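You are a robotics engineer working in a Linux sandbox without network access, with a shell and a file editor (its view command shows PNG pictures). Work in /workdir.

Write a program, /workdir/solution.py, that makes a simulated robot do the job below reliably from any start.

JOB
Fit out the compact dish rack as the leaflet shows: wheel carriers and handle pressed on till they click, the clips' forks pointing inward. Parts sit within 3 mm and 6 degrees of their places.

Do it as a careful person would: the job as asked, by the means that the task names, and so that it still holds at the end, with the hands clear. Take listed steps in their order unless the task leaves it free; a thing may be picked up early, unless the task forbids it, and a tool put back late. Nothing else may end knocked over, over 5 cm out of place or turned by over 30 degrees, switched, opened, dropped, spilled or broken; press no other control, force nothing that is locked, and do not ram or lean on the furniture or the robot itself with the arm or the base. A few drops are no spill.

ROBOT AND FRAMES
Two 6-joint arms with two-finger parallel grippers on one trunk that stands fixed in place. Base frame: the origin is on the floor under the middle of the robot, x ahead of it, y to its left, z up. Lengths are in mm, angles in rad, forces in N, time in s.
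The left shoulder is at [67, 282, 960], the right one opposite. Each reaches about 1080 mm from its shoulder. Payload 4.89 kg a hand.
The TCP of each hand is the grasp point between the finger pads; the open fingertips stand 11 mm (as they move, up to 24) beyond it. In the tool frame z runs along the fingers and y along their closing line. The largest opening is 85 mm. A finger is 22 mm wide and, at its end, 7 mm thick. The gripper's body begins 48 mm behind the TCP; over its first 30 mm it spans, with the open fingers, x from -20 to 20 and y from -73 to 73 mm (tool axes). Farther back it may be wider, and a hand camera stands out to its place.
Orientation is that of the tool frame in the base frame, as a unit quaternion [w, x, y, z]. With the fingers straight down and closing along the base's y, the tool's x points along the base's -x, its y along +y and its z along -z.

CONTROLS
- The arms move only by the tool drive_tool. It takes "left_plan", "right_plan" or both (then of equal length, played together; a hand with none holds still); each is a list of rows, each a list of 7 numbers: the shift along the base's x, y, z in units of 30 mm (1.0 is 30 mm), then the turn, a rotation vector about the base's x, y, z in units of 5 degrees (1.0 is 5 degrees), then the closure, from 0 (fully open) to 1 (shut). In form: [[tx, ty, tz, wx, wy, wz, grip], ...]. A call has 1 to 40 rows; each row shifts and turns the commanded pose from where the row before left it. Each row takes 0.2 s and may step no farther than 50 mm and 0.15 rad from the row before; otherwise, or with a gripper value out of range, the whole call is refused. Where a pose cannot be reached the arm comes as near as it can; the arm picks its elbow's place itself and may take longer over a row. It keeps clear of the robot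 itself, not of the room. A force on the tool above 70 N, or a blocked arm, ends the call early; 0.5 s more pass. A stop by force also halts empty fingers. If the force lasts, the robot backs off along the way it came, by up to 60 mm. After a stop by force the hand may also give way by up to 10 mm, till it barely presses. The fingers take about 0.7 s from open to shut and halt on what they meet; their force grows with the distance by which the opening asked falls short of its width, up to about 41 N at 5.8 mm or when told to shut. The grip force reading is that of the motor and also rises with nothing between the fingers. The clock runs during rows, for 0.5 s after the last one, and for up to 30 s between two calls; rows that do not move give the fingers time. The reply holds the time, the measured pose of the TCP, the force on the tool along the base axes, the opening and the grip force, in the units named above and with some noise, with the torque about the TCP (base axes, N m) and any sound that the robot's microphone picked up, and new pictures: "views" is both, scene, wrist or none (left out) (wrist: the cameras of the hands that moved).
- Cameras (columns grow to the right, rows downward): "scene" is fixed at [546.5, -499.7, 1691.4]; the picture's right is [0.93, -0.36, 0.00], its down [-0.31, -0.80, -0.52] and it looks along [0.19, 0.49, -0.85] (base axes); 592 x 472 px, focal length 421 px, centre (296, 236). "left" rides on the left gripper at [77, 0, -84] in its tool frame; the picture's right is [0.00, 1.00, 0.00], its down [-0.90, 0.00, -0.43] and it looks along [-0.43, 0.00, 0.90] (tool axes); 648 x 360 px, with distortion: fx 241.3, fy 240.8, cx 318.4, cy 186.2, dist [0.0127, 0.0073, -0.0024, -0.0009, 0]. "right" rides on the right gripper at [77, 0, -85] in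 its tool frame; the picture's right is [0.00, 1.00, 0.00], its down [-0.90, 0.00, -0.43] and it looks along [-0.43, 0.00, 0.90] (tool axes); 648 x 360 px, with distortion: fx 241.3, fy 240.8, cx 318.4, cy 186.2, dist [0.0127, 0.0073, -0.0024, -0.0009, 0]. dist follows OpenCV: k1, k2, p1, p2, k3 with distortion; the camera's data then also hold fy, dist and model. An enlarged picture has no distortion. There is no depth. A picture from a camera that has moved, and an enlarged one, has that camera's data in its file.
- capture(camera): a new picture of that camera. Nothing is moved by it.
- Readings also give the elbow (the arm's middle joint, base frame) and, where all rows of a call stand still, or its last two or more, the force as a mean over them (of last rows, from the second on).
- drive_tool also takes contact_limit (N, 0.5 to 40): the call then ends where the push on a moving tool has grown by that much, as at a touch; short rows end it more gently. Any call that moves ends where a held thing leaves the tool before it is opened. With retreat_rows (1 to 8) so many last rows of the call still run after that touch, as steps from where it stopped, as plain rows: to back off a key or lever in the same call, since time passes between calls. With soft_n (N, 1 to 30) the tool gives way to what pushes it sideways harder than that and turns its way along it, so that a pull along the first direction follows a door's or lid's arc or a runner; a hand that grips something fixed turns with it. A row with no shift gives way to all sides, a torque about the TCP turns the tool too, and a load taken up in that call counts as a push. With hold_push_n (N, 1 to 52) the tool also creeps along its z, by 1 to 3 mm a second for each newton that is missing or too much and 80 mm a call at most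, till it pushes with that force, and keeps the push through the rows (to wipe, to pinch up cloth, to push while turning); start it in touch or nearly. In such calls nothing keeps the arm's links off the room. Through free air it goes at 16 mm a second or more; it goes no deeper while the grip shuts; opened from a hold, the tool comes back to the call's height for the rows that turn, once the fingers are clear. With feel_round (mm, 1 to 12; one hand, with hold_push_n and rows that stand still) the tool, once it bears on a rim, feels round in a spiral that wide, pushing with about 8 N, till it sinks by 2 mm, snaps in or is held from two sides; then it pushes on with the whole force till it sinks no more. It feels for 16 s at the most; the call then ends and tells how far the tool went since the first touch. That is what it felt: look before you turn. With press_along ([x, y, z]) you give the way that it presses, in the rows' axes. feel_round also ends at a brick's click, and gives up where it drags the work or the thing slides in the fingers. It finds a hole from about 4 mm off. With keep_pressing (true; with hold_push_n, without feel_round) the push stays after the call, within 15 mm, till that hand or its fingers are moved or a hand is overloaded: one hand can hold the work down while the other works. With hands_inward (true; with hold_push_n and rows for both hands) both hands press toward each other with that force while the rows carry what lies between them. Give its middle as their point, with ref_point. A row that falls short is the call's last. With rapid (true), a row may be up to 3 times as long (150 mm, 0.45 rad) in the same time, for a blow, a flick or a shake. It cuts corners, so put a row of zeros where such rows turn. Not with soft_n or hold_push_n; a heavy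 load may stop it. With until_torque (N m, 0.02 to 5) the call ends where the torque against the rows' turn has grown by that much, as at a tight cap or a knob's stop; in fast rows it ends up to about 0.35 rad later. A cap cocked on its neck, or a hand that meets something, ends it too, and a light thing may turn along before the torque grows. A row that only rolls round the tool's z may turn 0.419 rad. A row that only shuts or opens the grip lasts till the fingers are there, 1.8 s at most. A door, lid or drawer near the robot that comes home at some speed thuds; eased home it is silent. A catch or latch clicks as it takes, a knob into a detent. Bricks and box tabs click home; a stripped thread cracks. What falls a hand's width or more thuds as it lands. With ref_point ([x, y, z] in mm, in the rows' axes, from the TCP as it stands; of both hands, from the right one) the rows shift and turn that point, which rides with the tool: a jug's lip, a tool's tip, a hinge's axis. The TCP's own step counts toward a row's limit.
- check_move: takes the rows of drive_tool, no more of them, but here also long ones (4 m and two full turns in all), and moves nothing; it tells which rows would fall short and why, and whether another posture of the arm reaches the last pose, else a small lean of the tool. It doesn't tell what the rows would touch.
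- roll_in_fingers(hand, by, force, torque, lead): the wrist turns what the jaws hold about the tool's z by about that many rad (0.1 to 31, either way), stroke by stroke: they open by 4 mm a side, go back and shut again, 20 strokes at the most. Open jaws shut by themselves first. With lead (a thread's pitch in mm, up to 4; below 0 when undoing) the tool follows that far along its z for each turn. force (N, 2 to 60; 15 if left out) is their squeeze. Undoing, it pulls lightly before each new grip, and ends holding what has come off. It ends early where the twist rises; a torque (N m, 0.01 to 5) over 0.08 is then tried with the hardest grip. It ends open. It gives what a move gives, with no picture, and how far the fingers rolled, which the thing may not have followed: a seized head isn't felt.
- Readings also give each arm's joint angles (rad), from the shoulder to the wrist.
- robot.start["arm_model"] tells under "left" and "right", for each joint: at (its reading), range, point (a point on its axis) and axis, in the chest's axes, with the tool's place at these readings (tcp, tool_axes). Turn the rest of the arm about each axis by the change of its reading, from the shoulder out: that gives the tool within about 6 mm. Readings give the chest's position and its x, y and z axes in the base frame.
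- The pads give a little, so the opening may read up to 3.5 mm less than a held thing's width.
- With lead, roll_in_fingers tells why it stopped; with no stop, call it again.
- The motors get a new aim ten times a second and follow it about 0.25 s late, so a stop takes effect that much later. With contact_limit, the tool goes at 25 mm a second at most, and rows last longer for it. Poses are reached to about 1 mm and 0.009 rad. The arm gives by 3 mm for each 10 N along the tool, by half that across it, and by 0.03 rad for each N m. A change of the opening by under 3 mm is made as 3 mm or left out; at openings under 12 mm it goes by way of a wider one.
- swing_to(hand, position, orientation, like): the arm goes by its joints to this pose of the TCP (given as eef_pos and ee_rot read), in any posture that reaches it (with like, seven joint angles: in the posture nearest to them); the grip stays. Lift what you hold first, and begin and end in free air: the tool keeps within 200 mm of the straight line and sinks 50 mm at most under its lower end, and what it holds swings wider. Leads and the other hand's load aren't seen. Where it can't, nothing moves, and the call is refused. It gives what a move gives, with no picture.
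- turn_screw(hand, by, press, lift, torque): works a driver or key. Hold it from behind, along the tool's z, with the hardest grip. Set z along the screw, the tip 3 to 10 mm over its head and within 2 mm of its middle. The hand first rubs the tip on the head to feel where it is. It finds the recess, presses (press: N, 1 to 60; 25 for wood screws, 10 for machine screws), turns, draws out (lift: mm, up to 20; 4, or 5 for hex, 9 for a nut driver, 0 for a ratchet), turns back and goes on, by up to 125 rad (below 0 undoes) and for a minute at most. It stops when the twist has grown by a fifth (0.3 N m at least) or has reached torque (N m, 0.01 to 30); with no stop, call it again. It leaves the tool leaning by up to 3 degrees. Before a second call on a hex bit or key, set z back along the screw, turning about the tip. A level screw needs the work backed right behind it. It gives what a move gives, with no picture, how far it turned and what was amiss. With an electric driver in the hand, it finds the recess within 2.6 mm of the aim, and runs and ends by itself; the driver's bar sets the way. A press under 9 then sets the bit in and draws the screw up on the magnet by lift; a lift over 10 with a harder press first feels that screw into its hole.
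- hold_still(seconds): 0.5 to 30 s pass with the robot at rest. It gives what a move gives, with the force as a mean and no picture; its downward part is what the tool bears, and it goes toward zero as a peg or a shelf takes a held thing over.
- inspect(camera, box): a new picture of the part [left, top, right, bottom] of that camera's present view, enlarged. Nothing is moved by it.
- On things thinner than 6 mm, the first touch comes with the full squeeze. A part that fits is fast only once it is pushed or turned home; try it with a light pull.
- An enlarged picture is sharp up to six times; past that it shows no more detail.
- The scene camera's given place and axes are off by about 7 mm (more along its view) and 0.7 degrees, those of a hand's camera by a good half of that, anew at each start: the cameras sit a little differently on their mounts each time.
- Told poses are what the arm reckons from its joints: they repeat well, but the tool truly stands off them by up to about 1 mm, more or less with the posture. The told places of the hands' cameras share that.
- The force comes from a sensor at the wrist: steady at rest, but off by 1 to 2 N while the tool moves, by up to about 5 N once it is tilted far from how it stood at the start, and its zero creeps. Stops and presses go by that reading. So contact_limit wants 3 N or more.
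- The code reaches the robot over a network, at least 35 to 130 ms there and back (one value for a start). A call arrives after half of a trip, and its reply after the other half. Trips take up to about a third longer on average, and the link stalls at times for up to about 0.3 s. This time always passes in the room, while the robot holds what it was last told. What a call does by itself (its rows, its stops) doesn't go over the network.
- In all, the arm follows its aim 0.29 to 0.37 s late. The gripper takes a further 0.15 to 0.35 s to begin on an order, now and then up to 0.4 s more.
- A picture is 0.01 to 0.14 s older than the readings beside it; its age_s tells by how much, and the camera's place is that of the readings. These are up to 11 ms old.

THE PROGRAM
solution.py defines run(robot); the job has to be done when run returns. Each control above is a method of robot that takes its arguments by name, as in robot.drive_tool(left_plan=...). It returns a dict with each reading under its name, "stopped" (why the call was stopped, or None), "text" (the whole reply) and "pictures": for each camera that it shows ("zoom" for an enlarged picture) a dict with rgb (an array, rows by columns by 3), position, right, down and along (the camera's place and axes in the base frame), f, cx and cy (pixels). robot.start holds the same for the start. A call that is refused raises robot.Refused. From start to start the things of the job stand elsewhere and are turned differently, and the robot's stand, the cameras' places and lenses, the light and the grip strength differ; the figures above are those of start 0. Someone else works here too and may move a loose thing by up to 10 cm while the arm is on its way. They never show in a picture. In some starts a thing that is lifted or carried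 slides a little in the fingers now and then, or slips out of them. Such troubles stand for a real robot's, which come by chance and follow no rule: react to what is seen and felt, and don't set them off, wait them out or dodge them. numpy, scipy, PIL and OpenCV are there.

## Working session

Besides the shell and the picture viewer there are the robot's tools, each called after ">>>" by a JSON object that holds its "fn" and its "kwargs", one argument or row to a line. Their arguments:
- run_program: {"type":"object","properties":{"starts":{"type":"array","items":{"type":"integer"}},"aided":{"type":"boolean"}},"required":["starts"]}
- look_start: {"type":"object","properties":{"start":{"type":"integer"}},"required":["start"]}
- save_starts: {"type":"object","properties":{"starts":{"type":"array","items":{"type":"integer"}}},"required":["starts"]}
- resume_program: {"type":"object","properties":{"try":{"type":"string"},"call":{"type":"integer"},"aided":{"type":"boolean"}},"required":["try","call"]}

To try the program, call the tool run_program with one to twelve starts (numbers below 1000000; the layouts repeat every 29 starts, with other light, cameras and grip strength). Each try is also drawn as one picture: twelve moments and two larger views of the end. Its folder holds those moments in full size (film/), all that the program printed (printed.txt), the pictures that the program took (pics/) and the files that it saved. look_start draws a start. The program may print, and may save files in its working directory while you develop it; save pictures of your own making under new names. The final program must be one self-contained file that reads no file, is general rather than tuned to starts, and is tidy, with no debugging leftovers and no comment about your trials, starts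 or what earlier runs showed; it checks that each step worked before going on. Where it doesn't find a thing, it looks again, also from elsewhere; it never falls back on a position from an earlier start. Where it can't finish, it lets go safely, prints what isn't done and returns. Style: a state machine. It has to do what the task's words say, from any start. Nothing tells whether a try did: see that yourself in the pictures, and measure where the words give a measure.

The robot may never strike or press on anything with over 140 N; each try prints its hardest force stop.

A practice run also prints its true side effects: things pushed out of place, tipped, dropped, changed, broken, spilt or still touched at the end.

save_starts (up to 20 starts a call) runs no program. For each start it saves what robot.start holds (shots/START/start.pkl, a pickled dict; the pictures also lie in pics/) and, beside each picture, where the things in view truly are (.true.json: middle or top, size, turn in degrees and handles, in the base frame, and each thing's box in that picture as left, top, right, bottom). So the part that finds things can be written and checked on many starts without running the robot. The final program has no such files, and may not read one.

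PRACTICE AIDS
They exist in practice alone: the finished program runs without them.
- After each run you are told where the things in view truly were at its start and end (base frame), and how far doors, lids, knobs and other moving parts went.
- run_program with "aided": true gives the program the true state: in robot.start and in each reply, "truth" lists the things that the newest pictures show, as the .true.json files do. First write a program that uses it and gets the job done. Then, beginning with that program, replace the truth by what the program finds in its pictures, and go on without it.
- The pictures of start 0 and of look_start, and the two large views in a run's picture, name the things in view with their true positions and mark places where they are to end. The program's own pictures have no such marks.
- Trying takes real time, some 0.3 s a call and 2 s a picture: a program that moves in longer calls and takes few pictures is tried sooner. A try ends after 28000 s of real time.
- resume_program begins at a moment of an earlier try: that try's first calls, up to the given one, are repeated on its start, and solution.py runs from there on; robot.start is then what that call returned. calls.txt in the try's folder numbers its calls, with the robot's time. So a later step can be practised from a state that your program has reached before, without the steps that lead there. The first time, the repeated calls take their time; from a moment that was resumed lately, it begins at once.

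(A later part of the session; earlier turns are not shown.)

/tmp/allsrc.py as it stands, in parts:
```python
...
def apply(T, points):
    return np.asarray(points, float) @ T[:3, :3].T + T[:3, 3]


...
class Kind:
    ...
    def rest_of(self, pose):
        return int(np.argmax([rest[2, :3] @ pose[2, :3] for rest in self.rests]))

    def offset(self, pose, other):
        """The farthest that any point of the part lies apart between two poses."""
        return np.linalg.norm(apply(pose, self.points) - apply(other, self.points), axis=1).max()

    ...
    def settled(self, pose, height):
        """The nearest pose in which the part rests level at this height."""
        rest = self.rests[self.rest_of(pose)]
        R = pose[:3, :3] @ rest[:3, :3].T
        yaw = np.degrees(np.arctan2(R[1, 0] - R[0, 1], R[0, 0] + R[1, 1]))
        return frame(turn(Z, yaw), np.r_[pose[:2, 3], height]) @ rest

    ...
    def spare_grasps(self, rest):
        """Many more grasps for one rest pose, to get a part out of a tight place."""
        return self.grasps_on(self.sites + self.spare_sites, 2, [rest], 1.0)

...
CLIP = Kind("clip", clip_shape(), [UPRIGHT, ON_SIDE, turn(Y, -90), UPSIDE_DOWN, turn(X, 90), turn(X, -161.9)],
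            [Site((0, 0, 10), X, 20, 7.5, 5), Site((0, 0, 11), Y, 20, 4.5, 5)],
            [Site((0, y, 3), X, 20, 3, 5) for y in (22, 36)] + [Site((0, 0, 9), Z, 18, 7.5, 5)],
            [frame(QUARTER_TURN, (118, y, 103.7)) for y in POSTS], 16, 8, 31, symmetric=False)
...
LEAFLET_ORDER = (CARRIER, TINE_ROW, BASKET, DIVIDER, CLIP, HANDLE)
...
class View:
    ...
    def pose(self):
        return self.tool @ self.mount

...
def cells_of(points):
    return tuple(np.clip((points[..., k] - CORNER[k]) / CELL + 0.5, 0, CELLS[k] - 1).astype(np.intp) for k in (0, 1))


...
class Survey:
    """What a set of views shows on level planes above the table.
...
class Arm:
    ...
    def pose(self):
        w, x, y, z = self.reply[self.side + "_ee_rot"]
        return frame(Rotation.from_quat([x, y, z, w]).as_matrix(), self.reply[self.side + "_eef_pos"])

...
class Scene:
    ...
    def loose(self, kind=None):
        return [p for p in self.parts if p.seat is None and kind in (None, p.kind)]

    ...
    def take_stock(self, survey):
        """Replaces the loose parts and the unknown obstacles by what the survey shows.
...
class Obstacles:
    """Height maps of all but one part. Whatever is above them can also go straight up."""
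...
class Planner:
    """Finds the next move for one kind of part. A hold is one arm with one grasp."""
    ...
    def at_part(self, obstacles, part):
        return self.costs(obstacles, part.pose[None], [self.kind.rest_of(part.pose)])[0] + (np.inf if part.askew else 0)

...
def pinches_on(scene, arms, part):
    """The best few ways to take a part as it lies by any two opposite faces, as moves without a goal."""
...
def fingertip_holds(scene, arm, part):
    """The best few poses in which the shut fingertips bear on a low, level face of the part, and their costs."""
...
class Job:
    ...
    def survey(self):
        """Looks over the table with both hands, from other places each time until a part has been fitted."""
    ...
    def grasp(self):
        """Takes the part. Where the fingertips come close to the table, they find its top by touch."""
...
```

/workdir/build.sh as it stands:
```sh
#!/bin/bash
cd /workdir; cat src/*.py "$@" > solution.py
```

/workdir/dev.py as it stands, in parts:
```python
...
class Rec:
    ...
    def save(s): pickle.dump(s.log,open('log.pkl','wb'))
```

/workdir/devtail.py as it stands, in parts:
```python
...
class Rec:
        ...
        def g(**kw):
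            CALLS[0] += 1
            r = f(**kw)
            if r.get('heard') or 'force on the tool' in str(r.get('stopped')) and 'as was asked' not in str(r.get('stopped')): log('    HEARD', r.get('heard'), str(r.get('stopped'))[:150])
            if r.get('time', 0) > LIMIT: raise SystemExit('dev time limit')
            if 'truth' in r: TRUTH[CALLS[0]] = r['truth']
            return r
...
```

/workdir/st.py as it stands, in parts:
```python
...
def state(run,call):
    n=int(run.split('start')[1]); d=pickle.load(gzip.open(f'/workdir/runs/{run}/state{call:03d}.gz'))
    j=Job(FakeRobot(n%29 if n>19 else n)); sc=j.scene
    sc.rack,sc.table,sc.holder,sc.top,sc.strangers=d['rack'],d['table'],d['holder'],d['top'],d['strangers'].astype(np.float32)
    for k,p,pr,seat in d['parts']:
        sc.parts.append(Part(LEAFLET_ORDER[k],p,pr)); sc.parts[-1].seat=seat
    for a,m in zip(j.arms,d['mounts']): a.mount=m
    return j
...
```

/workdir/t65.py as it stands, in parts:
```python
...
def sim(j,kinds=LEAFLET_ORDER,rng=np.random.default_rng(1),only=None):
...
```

```bash
cd /workdir && export OMP_NUM_THREADS=1 && ./build.sh devtail.py && cat st.py && ls runs/028_start24 | grep state | tail -5; ls runs/028_start28 | grep state | tail -5; (timeout 560 python3 t65.py 027_start58:24 027_start77:134:0 > /tmp/a.txt 2>&1 & timeout 560 python3 t65.py 027_start71:24 023_start31:124:0 > /tmp/b.txt 2>&1; wait); cat /tmp/a.txt /tmp/b.txt
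```

```text
"""load dev states"""
import gzip,pickle,sys,time,glob,numpy as np
src=''.join(open(f).read() for f in sorted(glob.glob('/workdir/src/*.py')))
open('/tmp/allsrc.py','w').write(src)
log=show=log_move=log_arm=log_stock=lambda *a:None
exec(compile(src,'/tmp/allsrc.py','exec'))
from PIL import Image
np.set_printoptions(precision=2,suppress=True,linewidth=200,legacy='1.25')
class FakeRobot:
    def __init__(s,n): s.start=pickle.load(open(f'/workdir/shots/{n}/start.pkl','rb'))
def state(run,call):
    n=int(run.split('start')[1]); d=pickle.load(gzip.open(f'/workdir/runs/{run}/state{call:03d}.gz'))
    j=Job(FakeRobot(n%29 if n>19 else n)); sc=j.scene
    sc.rack,sc.table,sc.holder,sc.top,sc.strangers=d['rack'],d['table'],d['holder'],d['top'],d['strangers'].astype(np.float32)
    for k,p,pr,seat in d['parts']:
        sc.parts.append(Part(LEAFLET_ORDER[k],p,pr)); sc.parts[-1].seat=seat
    for a,m in zip(j.arms,d['mounts']): a.mount=m
    return j
def setpose(a,T):
    q=Rotation.from_matrix(T[:3,:3]).as_quat(); a.reply={**a.reply,a.side+'_ee_rot':np.roll(q,1),a.side+'_eef_pos':T[:3,3]}; a.aim=T
SOL={k.name:k.solids for k in LEAFLET_ORDER}; SOL['rack']=RACK; SOL['holder']=HOLDER
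def look(run,n):
    pic,tool,mount,width,name,pose0,pose,sc=pickle.load(open(f'/workdir/runs/{run}/look{n:03d}.pkl','rb'))
    v=View(pic,np.eye(4),mount,width); v.tool=tool
    return v,SOL[name],pose0,pose,[Body(SOL[n],p) for n,p in sc]
def survey(run,call):
    V=[]
    for pic,tool,mount,width in pickle.load(open(f'/workdir/runs/{run}/survey{call:03d}.pkl','rb')):
        v=View(pic,np.eye(4),mount,width); v.tool=tool; V.append(v)
    return V
def draw(view,bodies,scenery=(),scale=1,gain=1.5,edges=None):
    im=(255*(np.clip(view.rgb-5,0,255)/255)**(1/gain)).astype(np.uint8)
    im=cv2.resize(im,None,fx=scale,fy=scale,interpolation=cv2.INTER_CUBIC)
    for b in bodies:
        p,n,c=outline(view,b,[view.fingers]+[s for s in scenery if s is not b])
        if not len(p): continue
        px=view.project(p)[0]
        col=np.tile((255,0,0),(len(p),1))
        if edges:
            _,pl,st=edge_strengths(view,p,n,c,8); sc=view.focal/view.project(p)[1]
            ok=((np.abs(pl)<1.3*(.7+.25*sc)[:,None])&(st>.15)).any(1); col[ok]=(0,255,0)
        for q,k in zip((px+.5)*scale-.5,col): cv2.circle(im,tuple(np.round(q).astype(int)),0 if scale<2 else 1,tuple(int(v) for v in k),-1)
    return im
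def tile(ims,cols,out='/tmp/s.png'):
    h=max(i.shape[0] for i in ims); w=max(i.shape[1] for i in ims)
    W=np.zeros((h*((len(ims)+cols-1)//cols),w*cols,3),np.uint8)
    for j,i in enumerate(ims):
        if i.ndim==2: i=np.dstack([i]*3)
        W[h*(j//cols):h*(j//cols)+i.shape[0],w*(j%cols):w*(j%cols)+i.shape[1]]=i
    Image.fromarray(W).save(out)
state508.gz
state530.gz
state552.gz
state574.gz
state596.gz
state522.gz
state545.gz
state567.gz
state589.gz
state611.gz
['027_start58', '24'] ['clip lS | r r0(1092,-185)>r0(978,-298) w0DRAG c11 | rS'] 124s
['027_start77', '134', '0'] ['wheel r r1(1016,-163)>r1(1016,-233) w0DRAG c23 | rt | rt | rS'] 66s
['027_start71', '24'] [] 194s
['023_start31', '124', '0'] ['wheel l r1(983,30)>r1(983,170) w0DRAG c13 | lt | lt | lS | l r2(592,-254)>r2(670,-228) w20RESCUE c1 | r r2(670,-228)>r2(700,-228) w0TIP c0 | lt | lS'] 189s
```

```bash
cd /workdir && cat src/g_scene.py
```

```text
# ---------------------------------------------------------------- what stands on the table

LOOSE_SPREAD = (3, 3, 0.7, 0.003, 0.003, 0.07)
LEANING_SPREAD = (2, 2, 1.0, 0.025, 0.025, 0.03)
TUMBLED_SPREAD = (6, 6, 5, 0.15, 0.15, 0.15)
FITTED_SPREAD = (2, 2, 2, 0.02, 0.02, 0.02)
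RACK_SPREAD = (4, 4, 1.5, 0.001, 0.001, 0.02)
MOVED_SPREAD = (8, 8, 4, 0.025, 0.025, 0.04)
NEAR_SPREAD = (1.5, 1.5, 1.0, 0.003, 0.003, 0.005)
HELD_SPREAD = (2.0, 0.5, 2.0, 0.012, 0.06, 0.02)
SLIPPED_SPREAD = (6.0, 0.5, 6.0, 0.015, 0.25, 0.02)
SIDEWAYS_SPREAD = (0.1, 0.6, 0.1, 0.012, 0.001, 0.02)
OFF_SEAT = 3.3


class Part:
    """A part and where it is. seat is the number of its seat once it is fitted; a propped part doesn't lie on the table."""

    def __init__(self, kind, pose, propped=False):
        self.kind, self.pose, self.propped, self.seat, self.stuck = kind, pose, propped, None, False

    @property
    def body(self):
        return Body(self.kind.solids, self.pose)

    @property
    def askew(self):
        return self.kind.rests[self.kind.rest_of(self.pose)][2, :3] @ self.pose[2, :3] < np.cos(np.radians(6))

    def touches(self, body):
        return np.sum(depth_inside(body.solids, apply(inverse(body.pose) @ self.pose, self.kind.points)) > -1) > 10


def right_way_up(kind, pose, views, scenery):
    """The pose, or the one turned over if this is the handle and its marks say so."""
    if kind is not HANDLE:
        return pose
    kept, turned = (mark_evidence(views, Body(kind.solids, T), HANDLE_MARKS, scenery) for T in (pose, pose @ TURNED_OVER))
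    return pose @ TURNED_OVER if turned > kept + 0.2 else pose


def swing(view, pose, angle):
    """A held part's pose after it has turned between the pads."""
    return twist(np.r_[0, 0, 0, angle * view.tool[:3, 1]], view.tool[:3, 3]) @ pose


def swung_to_tip(view, pose, corner):
    """A held divider's pose, swung between the pads till this lower corner lies where its narrow side is seen to end."""
    strip = view.project(apply(pose, corner + np.arange(55, -70, -0.5)[:, None] * Z))[0]
    light = light_of(view.colours(strip[None]))[0]
    change = np.abs(light[12:] - light[:-12])
    first = np.argmax(change > 0.2)
    tip = strip[first + 6 + change[first:first + 12].argmax()]
    swings = [swing(view, pose, angle) for angle in np.arange(-0.3, 0.3, 0.002)]
    return min(swings, key=lambda T: np.linalg.norm(view.project(apply(T, corner))[0] - tip)) if change[first] > 0.2 else pose


def fit_held(view, kind, pose, scenery):
    """Measures a part in the fingers.

    A divider that is seen edge-on shows little but its tip.
    The handle may slide far along its length and still look much the same.
    """
    body, axes = Body(kind.solids, pose), {"axes": view.tool[:3, :3], "centre": view.tool[:3, 3]}
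    eye = apply(inverse(pose), view.eye)
    if kind is DIVIDER and abs(eye[0]) < 10 and abs(eye[1]) > 40:
        pose = swung_to_tip(view, fit_pose([view], body, scenery, SIDEWAYS_SPREAD, 3, **axes)[0], 25.5 * np.sign(eye[1]) * Y)
        return fit_pose([view], Body(kind.solids, pose), scenery, HELD_SPREAD, **axes)
    pose, fit = fit_pose([view], body, scenery, HELD_SPREAD, 10, 5, **axes)
    if kind is HANDLE:
        def merit(found):
            return found[1].support * likeness([view], Body(kind.solids, found[0]), scenery) * (found[1].count > 30)

        if merit((pose, fit)) > 0.55:
            return pose, fit
        slid = max((fit_far_off([view], Body(kind.solids, body.pose @ frame(None, slide * Y)), scenery, SLIPPED_SPREAD, **axes)
                    for slide in range(-60, 61, 20)), key=merit)
        return slid if merit(slid) > merit((pose, fit)) + 0.13 else (pose, fit)
    if fit.support < 0.8:
        swung = [fit_far_off([view], Body(kind.solids, swing(view, body.pose, angle)), scenery, SLIPPED_SPREAD, **axes)
                 for angle in ((0,) if fit.support > 0.6 else (0, -0.45, 0.45, -0.9, 0.9))]
        slipped, better = max(swung, key=lambda found: found[1].lead_over(fit))
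        if better.support > 0.6 and better.lead_over(fit) > 0.2:
            return slipped, better
    return pose, fit


class Scene:
    def __init__(self):
        self.table = 740.0
        self.rack = self.holder = None
        self.top, self.strangers = np.ones(CELLS, np.uint8), np.zeros((2, *CELLS), np.float32)
        self.parts, self.lost, self.dead_ends, self.reliefs = [], [], [], {}

    def fixtures(self):
        return [Body(solids, pose) for solids, pose in ((RACK, self.rack), (HOLDER, self.holder)) if pose is not None]

    def bodies(self, without=None, near=None):
        """Everything known, or only what lies near a point."""
        parts = [p for p in self.parts if p is not without and (near is None or np.linalg.norm(p.pose[:2, 3] - near[:2]) < 230)]
        return self.fixtures() + [p.body for p in parts]

    def loose(self, kind=None):
        return [p for p in self.parts if p.seat is None and kind in (None, p.kind)]

    def fitted(self, kind):
        return [p for p in self.parts if p.seat is not None and p.kind is kind]

    def host_of(self, kind):
        """The body that parts of this kind go onto, if it is in place."""
        if kind.host is None:
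            return Body(RACK, self.rack)
        return next((p.body for p in self.fitted(kind.host)), None)

    def strays(self):
        """The loose parts that lie in the rack."""
        return [p for p in self.loose()
                if p.propped and np.all(np.abs(apply(inverse(self.rack), middle_of(p.body))[:2]) < (135, 200))]

    def still_lost(self):
        return any(self.missing(part.kind) for part in self.lost)

    def empty_seats(self, kind):
        return sorted(set(range(len(kind.seats))) - {p.seat for p in self.fitted(kind)})

    def missing(self, kind):
        return len(self.empty_seats(kind)) - len(self.loose(kind))

    def find_rack(self, survey):
        """Its rough pose. The posts and the handle's plate tell its ends apart."""
        for _, rough in survey.candidates(RACK, np.eye(4), 1, period=180):
            pose, fit = fit_pose(survey.views, Body(RACK, rough), [], RACK_SPREAD, 12)
            if fit.support > 0.35:
                return max((pose, pose @ HALF_TURN), key=lambda T: fit_pose(
                    survey.views, Body(RACK[-7:], T), [Body(RACK[:-7], T)], (1, 1, 1, 1e-3, 1e-3, 1e-3))[1].support)
        return None

    def align(self, views):
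        """Shifts one hand's views so that they show the rack where it is known to be, unless the rack has moved."""
        fitted = [part for part in self.parts if part.seat is not None]
        rack, fit = fit_pose(views, Body(RACK, self.rack), [part.body for part in fitted], NEAR_SPREAD, 4)
        log("  aligned", rack[:3, 3] - self.rack[:3, 3], round(fit.support, 2))  #DEV
        if fit.support < 0.45:
            moved, better = fit_far_off(views, Body(RACK, self.rack), [], MOVED_SPREAD)
            if better.lead_over(fit) > 0.1:
                for part in fitted:
                    part.pose = moved @ inverse(self.rack) @ part.pose
                self.rack = rack = moved
        for view in views:
            view.tool = self.rack @ inverse(rack) @ view.tool

    def find_holder(self, survey):
        """The block that the dividers stand in, as long as one of them is left there."""
        found = [(0.5, self.holder)]
        for slot, period in zip(HOLDER_SLOTS, (360, 180)):
            stocked = HOLDER + [Solid(apply(slot, s.corners), s.tint, s.radius) for s in DIVIDER.solids]
            for _, rough in survey.candidates(stocked, np.eye(4), 7, period, "white"):
                if not Part(DIVIDER, rough).touches(Body(RACK, self.rack)):
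                    pose, fit = fit_pose(survey.views, Body(stocked, rough), [Body(RACK, self.rack)], LOOSE_SPREAD, 9)
                    found.append((fit.support, pose))
        return max(found, key=lambda f: f[0])[1]

    def fit_tumbled(self, views, kind, rough, scenery):
        """The pose and fit of a part that may lie any way, and whether it is propped up rather than level on the table."""
        pose, fit = fit_far_off(views, Body(kind.solids, rough), scenery, TUMBLED_SPREAD)
        level, level_fit = fit_pose(views, Body(kind.solids, kind.settled(pose, self.table)), scenery, LOOSE_SPREAD, 4)
        return (pose, fit, True) if fit.lead_over(level_fit) > 0.1 else (level, level_fit, False)

    def locate(self, views, part, scenery):
        """Measures a loose part. One that doesn't fit as it is thought to lie may be leaning on something."""
        spread = LEANING_SPREAD if part.propped else LOOSE_SPREAD
        pose, fit = fit_pose(views, part.body, scenery, spread, 10, 5 if len(views) == 1 else 1)
        if fit.support < 0.8:
            other, better, propped = self.fit_tumbled(views, part.kind, part.pose, scenery)
            if better.support > 0.6 and better.lead_over(fit) > 0.15:
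                pose, fit, part.propped = other, better, propped
        part.pose = right_way_up(part.kind, pose, views, scenery)
        return fit

    def sightings(self, survey, propped=()):
        """Everything that may be a missing part that lies on the table or is propped up in one of these poses, with a score."""
        fixed = self.bodies()
        for part in propped:
            part.pose, fit = fit_pose(survey.views, part.body, fixed, LEANING_SPREAD, 6)
            yield fit.support * likeness(survey.views, part.body, fixed), part
        for kind in LEAFLET_ORDER:
            count = len(self.empty_seats(kind))
            for rank, rest in enumerate(kind.looks if self.missing(kind) else ()):
                period = 360 // len(kind.twins) if abs(rest[2, 2]) > 0.9 else 360
                for merit, rough in survey.candidates(kind.solids, rest, count + 3, period):
                    pose, fit = fit_pose(survey.views, Body(kind.solids, rough), fixed, LOOSE_SPREAD, 9)
                    score = 0.93 ** rank * np.sqrt(merit) * fit.support * likeness(survey.views, Body(kind.solids, pose), fixed)
                    yield score, Part(kind, pose)

    def odd_sightings(self, survey, kind):
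        """Everything that may be a lost part of this kind that fell onto other things, with a score."""
        known, host, last = self.bodies(), self.host_of(kind), [p.pose for p in self.lost if p.kind is kind]
        floor, ground = self.heights([Body(BOARD, self.rack), *self.fixtures()[1:]]), cv2.dilate(self.heights(known), disc(4))
        roughs = [host.pose @ kind.seats[seat] for seat in self.empty_seats(kind) if host]
        for pose in last:
            points = apply(pose, kind.points)
            roughs.append(shifted(pose, (self.table + ground[cells_of(points)] - points[:, 2]).max() * Z))
        away = np.min([np.linalg.norm(PLACES - pose[:2, 3], axis=-1) for pose in last], axis=0)
        unfurnished = (depth_within(~opened(self.strangers[1] > 0, 45)) > 12) & (survey.top > 0)
        for near, far, count in ((0, 50, 16), (50, 100, 10), (100, 190, 8)):
            roughs += survey.tumbled(kind, known, floor, ground, unfurnished & (away >= near) & (away < far), count)
        found, random = [], np.random.default_rng(0)
        for _ in range(3):
            for rough in roughs:
                pose, fit, propped = self.fit_tumbled(survey.views, kind, rough, known)
                part = Part(kind, pose, propped)
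                score = 0.85 * fit.support * np.sqrt(likeness(survey.views, part.body, known, 0.9))
                score *= ramp(fit.count, 0, 80) * ramp(away[cells_of(middle_of(part.body))], 600, 80)
                log("  odd", kind.name, middle_of(part.body).round(), round(fit.support, 2), fit.count, round(score, 2), round(self.sunk(part), 1))  #DEV
                found.append((score * (self.sunk(part) < 4), part))
            found.sort(key=lambda sighting: -sighting[0])
            found = [f for k, f in enumerate(found) if all(kind.offset(f[1].pose, g[1].pose) > 5 for g in found[:k])]
            roughs = [twist(random.normal(0, TUMBLED_SPREAD), middle_of(part.body)) @ part.pose for _, part in found[:5] * 3]
        return [sighting for sighting in found if sighting[0] > 0.36]

    def sunk(self, part):
        """How deep a part would reach into the table or the wooden things on it."""
        points = apply(part.pose, part.kind.points)
        floor = self.heights([Body(BOARD, self.rack), *self.fixtures()[1:]])
        return np.max(self.table + cv2.erode(floor, disc(4))[cells_of(points)] - points[:, 2])

    def admit(self, sightings, least):
        """Takes the best sightings for parts, as long as they are wanted and their place is free."""
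        for score, part in sorted(sightings, key=lambda sighting: -sighting[0]):
            rivals = [p.body for p in self.parts if p.kind is part.kind] if part.propped else self.bodies()
            if score > least and self.missing(part.kind) and not any(map(part.touches, rivals)):
                part.score = score  #DEV
                self.parts.append(part)

    def check_fitted(self, views):
        """Counts a fitted part as loose again if it isn't seen on its seat."""
        fitted = [p for p in self.parts if p.seat is not None]
        for part in fitted:
            scenery = self.fixtures() + [p.body for p in fitted if p is not part]
            pose, fit = fit_pose(views, part.body, scenery, FITTED_SPREAD, 6)
            if fit.support < 0.65 or part.kind.offset(pose, part.pose) > OFF_SEAT:
                other, better = fit_far_off(views, part.body, scenery, TUMBLED_SPREAD)
                pose, fit = (other, better) if better.lead_over(fit) > 0.15 else (pose, fit)
            log("  fitted", part.kind.name, part.seat, round(part.kind.offset(pose, part.pose), 1), round(fit.support, 2), fit.count)  #DEV
            if fit.support < 0.3 or part.kind.offset(pose, part.pose) > (part.kind.engage if part.kind.clicks else OFF_SEAT):
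                part.pose, part.propped, part.seat, part.stuck = pose, True, None, False

    def take_stock(self, survey):
        """Replaces the loose parts and the unknown obstacles by what the survey shows.

        A missing part may be hidden from most views, or it may have fallen onto something.
        """
        self.check_fitted(survey.views)
        before = self.loose()
        propped = [Part(p.kind, p.pose, propped=True) for p in before if p.propped]
        self.parts = [p for p in self.parts if p.seat is not None]
        self.holder = self.find_holder(survey)
        if self.holder is not None:
            propped += [Part(DIVIDER, self.holder @ slot, propped=True) for slot in HOLDER_SLOTS]
        sightings = list(self.sightings(survey, propped))
        self.admit(sightings, 0.45)
        self.admit([s for single in survey.single_views() for s in self.sightings(single)], 0.55)
        self.lost = [p for p in self.lost + before
                     if self.missing(p.kind) and not any(p.touches(q.body) for q in self.loose(p.kind))]
        self.admit(sightings + [s for kind in {p.kind for p in self.lost} for s in self.odd_sightings(survey, kind)], 0.3)
        for part in self.loose():
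            self.locate(survey.views, part, self.bodies(part, near=part.pose[:3, 3]))
        self.top, self.strangers = survey.top, np.array(survey.strangers(self.bodies()))

    def relief(self, body):
        """The cells that a body covers, and its heights above the table there."""
        key = id(body.solids), body.pose.tobytes()
        if key not in self.reliefs:
            rows, columns = cells_of(apply(body.pose, corners_of(body.solids)))
            window = np.s_[rows.min():rows.max() + 1, columns.min():columns.max() + 1]
            above = np.insert(PLACES[window], 2, self.table + 500, axis=-1)
            drop = first_hit(body, above.reshape(-1, 3), -Z)[0].reshape(above.shape[:2])
            self.reliefs[key] = window, np.maximum(500 - drop, 0)
        return self.reliefs[key]

    def heights(self, bodies):
        heights = np.zeros(CELLS, np.float32)
        for window, relief in map(self.relief, bodies):
            heights[window] = np.maximum(heights[window], relief)
        return heights


class Obstacles:
    """Height maps of all but one part. Whatever is above them can also go straight up."""

    def __init__(self, scene, without=None):
        self.table = scene.table
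        heights, possible = np.maximum(scene.strangers[0], scene.heights(scene.bodies(without))), scene.strangers[1]
        self.tight, self.roomy, self.ample = (self.grown(heights, margin) for margin in (2.0, 9.0, 20.0))
        self.doubtful = self.grown(possible, 6.0)
        self.wide = self.table + cv2.dilate(heights, np.ones((41, 41), np.uint8))
        self.brink = depth_within(scene.top > 0)
        self.room = np.minimum(depth_within(heights == 0), self.brink)

    def grown(self, heights, margin):
        heights = cv2.dilate(heights, disc(margin))
        return self.table + heights + margin * (heights > 0)

    def placed(self, arm, joints, points):
        """Cells and heights of points in the tool frame, and whether the links behind the hand are clear."""
        poses, (bend, end, inner, outer) = arm.links(joints)
        points = apply_each(poses.astype(np.float32), points.astype(np.float32))
        links = np.stack([outer, inner, (inner + end) / 2, end, 1.3 * end - 0.3 * inner, 0.8 * end + 0.2 * bend], axis=1)
        return cells_of(points), points[..., 2], (links[..., 2] - 62 > self.wide[cells_of(links)]).all(axis=1)

    def cost(self, arm, joints, points):
        """How close the arm and these points come to things; infinite where they touch."""
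        cells, height, clear = self.placed(arm, joints, points)
        close = (height < self.roomy[cells]).sum(axis=1)
        cost = 1.5 * ramp(close, -10, 40) * (close > 0) + 3.0 * (height < self.doubtful[cells]).any(axis=1)
        return np.where(clear & (height > self.tight[cells]).all(axis=1), cost, np.inf)

    def passable(self, arm, joints, points):
        """Whether there is room enough to move through these postures at speed."""
        cells, height, clear = self.placed(arm, joints, points)
        return clear.all() and (height > np.maximum(self.ample[cells], self.table + 20)).all()
```

```bash
cd /workdir && cat t28.py; grep -n "stock\|MOVE\|TROUBLE" runs/028_start24/log.txt | tail -12; echo; grep -n "stock\|MOVE\|TROUBLE" runs/028_start28/log.txt | tail -12; ls runs/028_start24 runs/028_start28 | grep survey
```

```text
from st import *
import resource
import st
if "-v" in sys.argv: sys.argv.remove("-v"); st.log=lambda *a: a[0]=="  odd" and print(*a)
for a in sys.argv[1:]:
    run,call=a.split(':'); call=int(call)
    S=sorted(int(f[-6:-3]) for f in glob.glob(f'runs/{run}/state*.gz')); prev=max([s for s in S if s<call] or [call])
    j=state(run,prev); V=survey(run,call); t=time.time()
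    if prev==call: j.scene.parts=[]; j.scene.holder=None
    sc=j.scene; sc.take_stock(Survey(V,sc.table))
    print(a,'%.0fs'%(time.time()-t),resource.getrusage(0).ru_maxrss//1000,'MB',{k.name: sc.missing(k) for k in LEAFLET_ORDER if sc.missing(k)}, ' '.join('%s.r%d%s(%d,%d)%.2f' % (p.kind.name[:4], p.kind.rest_of(p.pose), '^' * p.propped, *p.pose[:2, 3], p.score) for p in sc.loose()))
334:[370] MOVE tine row left r0(688,447) > S4 w12 tilt 0/0 cost 1.3
349:[390] MOVE basket right r0(851,-366) > S0 w3 tilt 0/0 cost 0.3
364:[409] MOVE divider right r0(883,-190) > S0 w6 tilt 2/0 cost 0.4
382:[428] MOVE divider right r0(882,-269) > S1 w6 tilt 2/0 cost 0.4
400:[449] MOVE divider right r0(882,-229) > S2 w6 tilt 2/0 cost 0.4
418:[472] MOVE clip left r0(689,-313) > S1 w20 tilt 15/15 cost 3.8
435:[494] MOVE clip left r0(661,-359) > S0 w20 tilt 30/30 cost 4.8
444:[505] TROUBLE the clip slipped out
463:[530] stock {} hand.r0^(646,363)0.68 clip.r3^(970,-106)0.60
482:[552] stock {} clip.r3^(970,-105)0.67 hand.r0^(645,364)0.67
501:[574] stock {} clip.r3^(970,-106)0.64 hand.r0^(648,364)0.61
520:[596] stock {} hand.r0^(647,364)0.71 clip.r3^(970,-106)0.67

351:[379] MOVE tine row left r0(637,449) > S4 w12 tilt 0/0 cost 1.3
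366:[396] MOVE basket right r0(805,-404) > S0 w3 tilt 0/0 cost 0.3
382:[418] MOVE divider right r0(842,-238) > S0 w6 tilt 1/0 cost 0.4
400:[440] MOVE divider right r0(838,-318) > S1 w6 tilt 3/0 cost 0.8
409:[452] TROUBLE the divider slipped out
492:[478] stock {'divider': 1} clip.r0(624,-417)0.81 clip.r0(969,-211)0.71 divi.r0^(840,-278)0.70 hand.r0(632,264)0.59
575:[500] stock {'divider': 1} hand.r0(632,263)0.74 divi.r0^(840,-277)0.73 clip.r0(969,-211)0.68 clip.r0(624,-416)0.66
658:[522] stock {'divider': 1} hand.r0(632,263)0.74 clip.r0(624,-417)0.69 divi.r0^(840,-278)0.68 clip.r0(969,-211)0.67
660:[522] MOVE divider right r0(840,-278) > S1 w6 tilt 2/0 cost 0.4
759:[567] stock {'divider': 1} clip.r0(624,-417)0.88 clip.r0(969,-211)0.72 hand.r0(632,264)0.60
842:[589] stock {'divider': 1} hand.r0(632,263)0.75 clip.r0(969,-211)0.70 clip.r0(624,-416)0.65
925:[611] stock {'divider': 1} hand.r0(632,264)0.73 clip.r0(969,-211)0.68 clip.r0(624,-417)0.67
survey024.pkl
survey277.pkl
survey318.pkl
survey530.pkl
survey552.pkl
survey574.pkl
survey596.pkl
survey024.pkl
survey150.pkl
survey270.pkl
survey345.pkl
survey478.pkl
survey500.pkl
survey522.pkl
survey567.pkl
survey589.pkl
survey611.pkl
```

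```bash
cd /workdir && cat src/a_geometry.py src/f_arm.py
```

```text
"""Fits out the compact dish rack in the leaflet's order.

Each hand camera is calibrated on the rack and on its own fingers. Parts are found by
their colours, then measured by fitting models of their outlines to the pictures. A part
that one grasp can't take to its place is set down on the table and taken anew.
Lengths are in mm, forces in N; poses are 4 x 4 matrices.
"""
import copy
import functools
import itertools
from collections import namedtuple

import cv2
import numpy as np
from scipy import ndimage
from scipy.spatial import ConvexHull
from scipy.spatial.transform import Rotation

# ---------------------------------------------------------------- geometry

X, Y, Z = np.eye(3)


def turn(axis, degrees):
    return Rotation.from_rotvec(np.radians(degrees) * np.asarray(axis, float)).as_matrix()


def frame(rotation=None, position=(0, 0, 0)):
    T = np.eye(4)
    if rotation is not None:
        T[:3, :3] = rotation
    T[:3, 3] = position
    return T


def inverse(T):
    return frame(T[:3, :3].T, -T[:3, :3].T @ T[:3, 3])


def apply(T, points):
    return np.asarray(points, float) @ T[:3, :3].T + T[:3, 3]


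def apply_each(poses, points):
    return points @ np.swapaxes(poses[:, :3, :3], 1, 2) + poses[:, None, :3, 3]


def shifted(T, shift):
    moved = np.array(T, float)
    moved[..., :3, 3] += shift
    return moved


def twist(six, centre=np.zeros(3)):
    """A shift (mm) and a turn (rad) about centre, as one transform."""
    R = Rotation.from_rotvec(six[3:]).as_matrix()
    return frame(R, six[:3] + centre - R @ centre)


def rotation_between(A, B):
    return Rotation.from_matrix(B[:3, :3] @ A[:3, :3].T).as_rotvec()


def gap(A, B):
    """How far two poses lie apart, in mm and in degrees."""
    return np.linalg.norm(A[:3, 3] - B[:3, 3]), np.degrees(np.linalg.norm(rotation_between(A, B)))


def unit(v):
    return v / np.maximum(np.linalg.norm(v, axis=-1, keepdims=True), 1e-9)


def ramp(value, zero, one):
    return np.clip((value - zero) / (one - zero), 0.0, 1.0)


def spread_out(points, count):
    """So many of the points, as far from each other as may be."""
    chosen, distance = [0], np.full(len(points), np.inf)
    for _ in range(min(count, len(points)) - 1):
        distance = np.minimum(distance, np.linalg.norm(points - points[chosen[-1]], axis=1))
        chosen.append(distance.argmax())
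    return points[chosen]


class Solid:
    """A convex piece: the hull of its corners, grown by a radius. Only traced ones give edges."""

    def __init__(self, corners, tint, radius=0.0, traced=True):
        self.corners, self.tint = np.asarray(corners, float), tint
        self.radius, self.traced = radius, traced
        points = self.corners
        if len(points) == 2:
            along = unit(points[1] - points[0])
            side = unit(np.cross(along, (0.3, 0.5, 0.81)))
            ring = [turn(along, a) @ side * 0.01 for a in range(0, 360, 45)]
            points = (points[:, None] + ring).reshape(-1, 3)
        planes = ConvexHull(points).equations
        planes = planes[np.unique(planes.round(4) + 0.0, axis=0, return_index=True)[1]]
        self.planes = planes - (0, 0, 0, radius)


Body = namedtuple("Body", "solids pose")


def about(half, middle=0.0):
    return middle - half, middle + half


def box(x, y, z, tint, radius=0.0, traced=True):
    spans = [(min(s) + radius, max(s) - radius) for s in (x, y, z)]
    return Solid(list(itertools.product(*spans)), tint, radius, traced)


def rod(start, end, radius, tint):
    return Solid([start, end], tint, radius)


def corners_of(solids):
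    return np.concatenate([s.corners + sign * s.radius * axis
                           for s in solids for sign in (-1, 1) for axis in (X, Y, Z)])


def middle_of(body):
    corners = apply(body.pose, corners_of(body.solids))
    return (corners.min(axis=0) + corners.max(axis=0)) / 2


def depth_inside(solids, points):
    """How deep points lie in the solids; negative outside."""
    return np.max([-(points @ s.planes[:, :3].T + s.planes[:, 3]).max(axis=-1) for s in solids], axis=0)


def first_hit(body, origins, ways):
    """Distance along each ray to the first solid of body, and that solid's index."""
    local = inverse(body.pose)
    origins, ways = np.atleast_2d(apply(local, origins)), np.atleast_2d(ways) @ local[:3, :3].T
    count = len(origins + ways)
    nearest, which = np.full(count, np.inf), np.full(count, -1)
    for index, solid in enumerate(body.solids if count else ()):
        slope = solid.planes[:, :3] @ ways.T
        slope[np.abs(slope) < 1e-9] = 1e-9
        reach = -(solid.planes[:, :3] @ origins.T + solid.planes[:, 3:]) / slope
        enter = np.where(slope < 0, reach, 0).max(axis=0)
        hit = (enter < np.where(slope > 0, reach, np.inf).min(axis=0)) & (enter < nearest)
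        nearest[hit], which[hit] = enter[hit], index
    return nearest, which


# ---------------------------------------------------------------- arms

UPPER_ARM, FOREARM, WRIST_OFFSET, WRIST_AHEAD, WRIST_TO_TCP = 425.0, 392.1, 134.0, 100.0, 242.0
FULL_OPENING = 85.0
CAMERA_AXES = np.array([[0, 1, 0], [-0.9026, 0, -0.4305], [-0.4305, 0, 0.9026]]).T
DOWN = np.diag([-1.0, 1.0, -1.0])
FRAME_SIZE = np.array([648.0, 360.0])


class Mishap(Exception):
    """A step didn't work out."""


class Arm:
    """One arm with its gripper and camera.

    Joints are given as: azimuth, shoulder, elbow, wrist pitch, wrist lean and roll.
    """

    def __init__(self, robot, side):
        self.robot, self.side, self.reply = robot, side, robot.start
        self.inward = -1.0 if side == "left" else 1.0
        self.base = np.add(robot.start["chest position"], robot.start["arm_model"][side]["point"][0])
        self.aim = self.pose
        self.parked = frame(turn(Z, -25 * self.inward) @ DOWN, (430, -560 * self.inward, 1080))
        self.opening, self.snags, self.heard = FULL_OPENING, [], set()
        picture = robot.start["pictures"][side]
        self.lens = picture["f"], np.array([picture["cx"], picture["cy"]])
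        self.told_mount = frame(Rotation.from_matrix(CAMERA_AXES).as_matrix(),
                                apply(inverse(self.pose), picture["position"]))
        self.mount, self.finger_view = self.told_mount, None

    @property
    def pose(self):
        w, x, y, z = self.reply[self.side + "_ee_rot"]
        return frame(Rotation.from_quat([x, y, z, w]).as_matrix(), self.reply[self.side + "_eef_pos"])

    @property
    def width(self):
        return float(self.reply[self.side + "_width"])

    @property
    def force(self):
        return np.array(self.reply[self.side + "_wrist_force"], float)

    def height_over(self, tool):
        return self.pose[2, 3] - tool[2, 3]

    def joints_for(self, poses):
        """Joint angles for tool poses in the arm's usual posture, and whether they are within reach."""
        poses = np.asarray(poses)
        tool_x, tool_z = poses[..., :3, 0], poses[..., :3, 2]
        wrist = poses[..., :3, 3] - WRIST_TO_TCP * tool_z - self.base
        radius = np.maximum(np.hypot(wrist[..., 0], wrist[..., 1]), WRIST_OFFSET)
        azimuth = np.arctan2(wrist[..., 1], wrist[..., 0]) - self.inward * np.arcsin(WRIST_OFFSET / radius)
        ahead = np.stack([np.cos(azimuth), np.sin(azimuth), 0 * azimuth], axis=-1)
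        left = np.cross(Z, ahead)
        link = unit(np.cross(tool_z, left))
        inner = wrist - WRIST_AHEAD * link
        out, up = (inner * ahead).sum(-1), inner[..., 2]
        cosine = (out ** 2 + up ** 2 - UPPER_ARM ** 2 - FOREARM ** 2) / (2 * UPPER_ARM * FOREARM)
        elbow = np.arccos(np.clip(cosine, -1, 1))
        shoulder = np.arctan2(out, up) - np.arctan2(FOREARM * np.sin(elbow), UPPER_ARM + FOREARM * np.cos(elbow))
        pitch = np.arctan2(link[..., 2], (link * ahead).sum(-1))
        lean = np.arcsin(np.clip((tool_z * left).sum(-1), -1, 1))
        roll = np.arctan2((np.cross(link, tool_x) * tool_z).sum(-1), -(link * tool_x).sum(-1))
        within = (elbow > 0.16) & (elbow < 2.6) & (np.abs(roll) < 2.98) & (np.abs(lean) < 1.15) & (np.abs(pitch) < 1.3)
        meets_forearm = (-self.inward * lean > 0.92) & (pitch > -0.05)
        return np.stack([azimuth, shoulder, elbow, pitch, lean, roll], axis=-1), within & ~meets_forearm

    def drawn_back(self, pose):
        """The pose, brought as much nearer as the arm needs to reach it."""
        back = unit((self.base - pose[:3, 3]) * (1, 1, 0))
        tries = np.array([shifted(pose, distance * back) for distance in range(0, 120, 4)])
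        return tries[np.argmax(self.joints_for(tries)[0][:, 2] > 0.16)]

    def links(self, joints):
        """Tool poses for joint angles, with the elbow, the forearm's end and the two wrist centres."""
        azimuth, shoulder, elbow, pitch, lean, roll = np.moveaxis(np.asarray(joints, float)[..., None], -2, 0)
        ahead = np.cos(azimuth) * X + np.sin(azimuth) * Y
        left = np.cross(Z, ahead)
        bend = self.base + UPPER_ARM * (np.sin(shoulder) * ahead + np.cos(shoulder) * Z)
        end = bend + FOREARM * (np.sin(shoulder + elbow) * ahead + np.cos(shoulder + elbow) * Z)
        inner = end + self.inward * WRIST_OFFSET * left
        link = np.cos(pitch) * ahead + np.sin(pitch) * Z
        outer = inner + WRIST_AHEAD * link
        tool_z = np.cos(lean) * np.cross(left, link) + np.sin(lean) * left
        tool_x = -np.cos(roll) * link + np.sin(roll) * np.cross(tool_z, link)
        poses = np.zeros(tool_z.shape[:-1] + (4, 4))
        poses[..., :3, :] = np.stack([tool_x, np.cross(tool_z, tool_x), tool_z, outer + WRIST_TO_TCP * tool_z], axis=-1)
        poses[..., 3, 3] = 1
        return poses, (bend, end, inner, outer)

    def follow(self, poses, step=40.0, rest=1, **options):
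        """Drives through poses in rows of at most step mm. Returns why it stopped early, or None."""
        rows, last = [], self.aim
        for pose in poses:
            shift, rotation = pose[:3, 3] - last[:3, 3], rotation_between(last, pose)
            count = int(max(1, np.ceil(np.linalg.norm(shift) / step), np.ceil(np.linalg.norm(rotation) / 0.14)))
            rows += [[*(shift / 30 / count), *(np.degrees(rotation) / 5 / count)]] * count
            last = pose
        rows += [[0.0] * 6] * rest
        closure = 1 - self.opening / FULL_OPENING
        for first in range(0, len(rows), 40):
            plan = [[float(v) for v in (*row, closure)] for row in rows[first:first + 40]]
            self.reply = self.robot.drive_tool(**{self.side + "_plan": plan}, **options)
            self.heard.update(str(self.reply.get("heard", "")).replace(",", " ").split())
            if self.reply["stopped"]:
                self.aim = self.pose
                return str(self.reply["stopped"])
        self.aim = last
        return None

    def settle(self, pose):
        """Goes to a pose nearby, and corrects by what the joints read."""
        for _ in range(3):
            shift, angle = gap(self.pose, pose)
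            if shift > 0.6 or angle > 0.35:
                self.aim = self.pose
                self.follow([pose], step=15)
        self.aim = pose

    def set_opening(self, opening):
        if opening != self.opening:
            self.opening = float(opening)
            self.follow([], rest=3)

    def snap(self, box):
        reply = self.robot.inspect(camera=self.side, box=[int(round(v)) for v in box])
        return View(reply["pictures"]["zoom"], self.told_mount, self.mount, self.width)

    def look_at(self, points, margin):
        """An enlarged picture that holds the points with so many mm around them."""
        focal, centre = self.lens
        q = apply(inverse(self.pose @ self.mount), points)
        depth = np.maximum(q[:, 2:], 30)
        low = np.clip(focal * (q[:, :2] - margin) / depth + centre, 0, FRAME_SIZE).min(axis=0)
        high = np.clip(focal * (q[:, :2] + margin) / depth + centre, 0, FRAME_SIZE).max(axis=0)
        size = FRAME_SIZE * np.clip(((high - low) / FRAME_SIZE).max(), 1 / 6, 1)
        low = np.clip((low + high - size) / 2, 0, FRAME_SIZE - size)
        return self.snap([*low, *(low + size)])
```

```bash
cd /workdir && export OMP_NUM_THREADS=1 && cat > t70.py <<'EOF'
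"""redo take_stock, then planner sim; args RUN:CALL[:kinds]"""
from t65 import *
for a in sys.argv[1:]:
    a=a.split(':'); run,call=a[0],int(a[1]); kinds=[LEAFLET_ORDER[int(k)] for k in a[2]] if len(a)>2 else LEAFLET_ORDER
    S=sorted(int(f[-6:-3]) for f in glob.glob(f'runs/{run}/state*.gz')); prev=max([s for s in S if s<call] or [call])
    j=state(run,prev); V=survey(run,call); t=time.time()
    sc=j.scene; sc.take_stock(Survey(V,sc.table))
    print(a,' '.join('%s.r%d%s(%d,%d)%.2f' % (p.kind.name[:4], p.kind.rest_of(p.pose), '^' * p.propped, *p.pose[:2, 3], p.score) for p in sc.loose()))
    for p in sc.loose():
        lv=p.kind.settled(p.pose,sc.table); print('   ',p.kind.name,'offset from level %.1f'%p.kind.offset(p.pose,lv),'askew',p.askew, p.pose[2,:3])
    print(sim(j,kinds),'%.0fs'%(time.time()-t),flush=True)
EOF
(timeout 560 python3 t70.py 028_start24:530:4 > /tmp/a.txt 2>&1 & timeout 560 python3 t70.py 028_start28:478:3 > /tmp/b.txt 2>&1; wait); cat /tmp/a.txt /tmp/b.txt
```

```text
['028_start24', '530', '4'] hand.r0^(646,363)0.68 clip.r5(970,-106)0.60
    handle offset from level 3.2 askew False [ 0.04 -0.03  1.  ]
    clip offset from level 0.1 askew False [-0.   -0.31 -0.95]
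["clip STUCK ['r5(970,-106)']"] 110s
['028_start28', '478', '3'] clip.r0(624,-417)0.81 clip.r0(969,-211)0.71 divi.r0^(840,-278)0.70 divi.r2(1118,-413)0.67 hand.r0(632,264)0.59
    clip offset from level 0.0 askew False [0. 0. 1.]
    clip offset from level 0.4 askew False [-0.  0.  1.]
    divider offset from level 5.8 askew False [ 0.03 -0.01  1.  ]
    divider offset from level 0.2 askew False [ 0.  1. -0.]
    handle offset from level 0.6 askew False [-0.  0.  1.]
[] 55s
```

```bash
cd /workdir && export OMP_NUM_THREADS=1 && cat > t71.py <<'EOF'
from t65 import *
import pickle,os
j=state('028_start24',530); sc=j.scene
for p in sc.loose():
    print(p.kind.name,p.propped,p.pose.round(2))
clip=sc.loose(CLIP)[0]; clip.pose=CLIP.settled(clip.pose,sc.table); clip.propped=False
print('rack',sc.rack[:3,3],'rest',CLIP.rest_of(clip.pose),clip.pose.round(2))
ob=Obstacles(sc,clip)
holds=list(itertools.product(j.arms,CLIP.grasps+CLIP.spare_grasps(5)))
c=Planner(sc,CLIP,holds).at_part(ob,clip); print('grasps',len(holds),np.isfinite(c).sum(),c.min())
print('fits r5',sum(g.fits[5] for g in CLIP.grasps),len(CLIP.spare_grasps(5)))
print('pinches',[(m.arm.side,round(m.cost,1),m.grasp.width) for m in pinches_on(sc,j.arms,clip)])
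print('ftips',[len(fingertip_holds(sc,a,clip)) for a in j.arms])
print('room',ob.room[cells_of(apply(clip.pose,CLIP.points))].min())
print([(i,np.ptp(apply(r,CLIP.corners)[apply(r,CLIP.corners)[:,2]<.8,:2],axis=0).round()) for i,r in enumerate(CLIP.rests)])
h=np.clip((ob.tight-sc.table)*2,0,255).astype(np.uint8); im=np.dstack([h]*3); im[cells_of(apply(clip.pose,CLIP.points))]=(255,0,0)
Image.fromarray(im).resize((im.shape[1]*2,im.shape[0]*2)).save('/tmp/s.png')
EOF
python3 t71.py; grep -n "def clip_shape" -A14 src/c_shapes.py
```

```text
handle True [[  1.    -0.04  -0.05 646.59]
 [  0.04   1.     0.03 363.76]
 [  0.04  -0.03   1.   739.99]
 [  0.     0.     0.     1.  ]]
clip True [[   0.94    0.33   -0.13  970.38]
 [   0.35   -0.89    0.28 -106.25]
 [  -0.02   -0.3    -0.95  760.81]
 [   0.      0.      0.      1.  ]]
rack [774.41  44.59 740.79] rest 5 [[   0.94    0.33   -0.11  970.38]
 [   0.35   -0.89    0.29 -106.25]
 [   0.     -0.31   -0.95  760.98]
 [   0.      0.      0.      1.  ]]
grasps 896 0 inf
fits r5 26 342
pinches []
ftips [0, 0]
room 6.5586
[(0, array([20., 60.])), (1, array([18., 56.])), (2, array([18., 56.])), (3, array([20., 20.])), (4, array([20., 18.])), (5, array([20., 43.]))]
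73:def clip_shape():
74-    prong = ((4.2, 26), (9.9, 26), (3.4, 42), (9.9, 46), (7.7, 49.7), (8.3, 49.7))
75-    return ([box(about(10), about(10), (0, 18), "white", 0.5), box(about(10), (10, 26), (0, 5), "white", 0.5),
76-             box(about(3.8), about(3.8), (18, 18.05), "hole"), box(about(4.3), about(4.3), (-0.05, 0), "hole")]
77-            + [Solid([(x * s, y, z) for x, y in prong for z in (0, 5)], "white") for s in BOTH])
78-
79-
80-def handle_shape():
81-    return ([box(about(9), about(55), (0, 28), "blue", 0.5), box(about(2.5), about(25), (-0.05, 0), "slot", traced=False)]
82-            + [box((9 * s, 9.2 * s), about(46.3), (6, 21.1), "steel") for s in BOTH])
83-
84-
85-def holder_shape():
86-    return [box(about(60), about(34), (0, 26), "wood")]
87-
```

View /tmp/s.png

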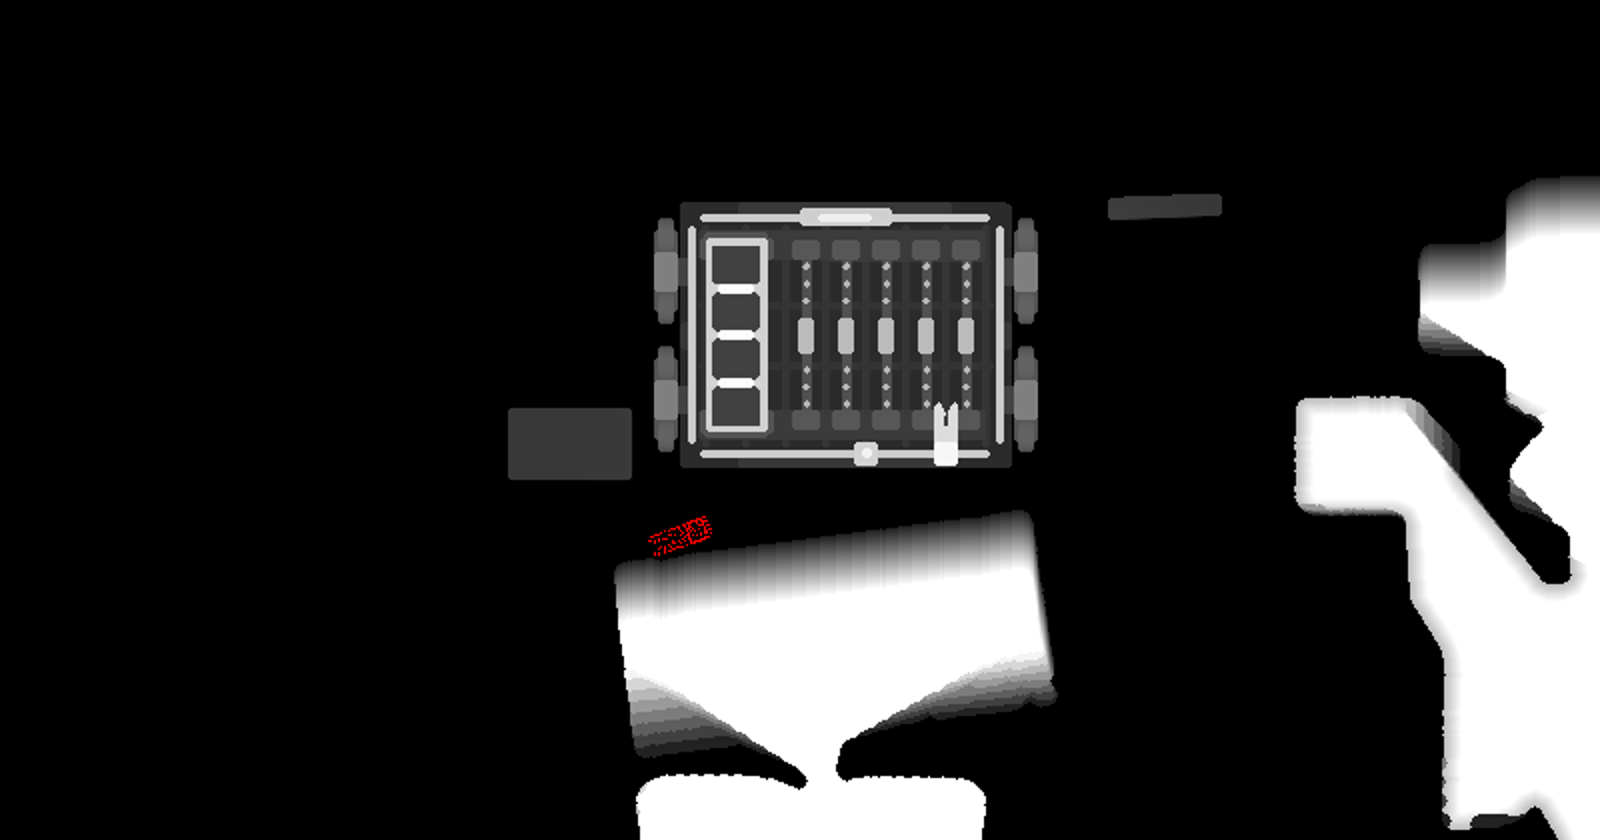

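```bash
cd /workdir && export OMP_NUM_THREADS=1 && python3 - <<'EOF'
from ed import sub
import inspect,ed
print(inspect.getsource(ed))
EOF
```

```text
def sub(f,a,b):
    f='/workdir/'+f
    s=open(f).read(); assert s.count(a)==1,(f,a,s.count(a)); open(f,'w').write(s.replace(a,b))
```

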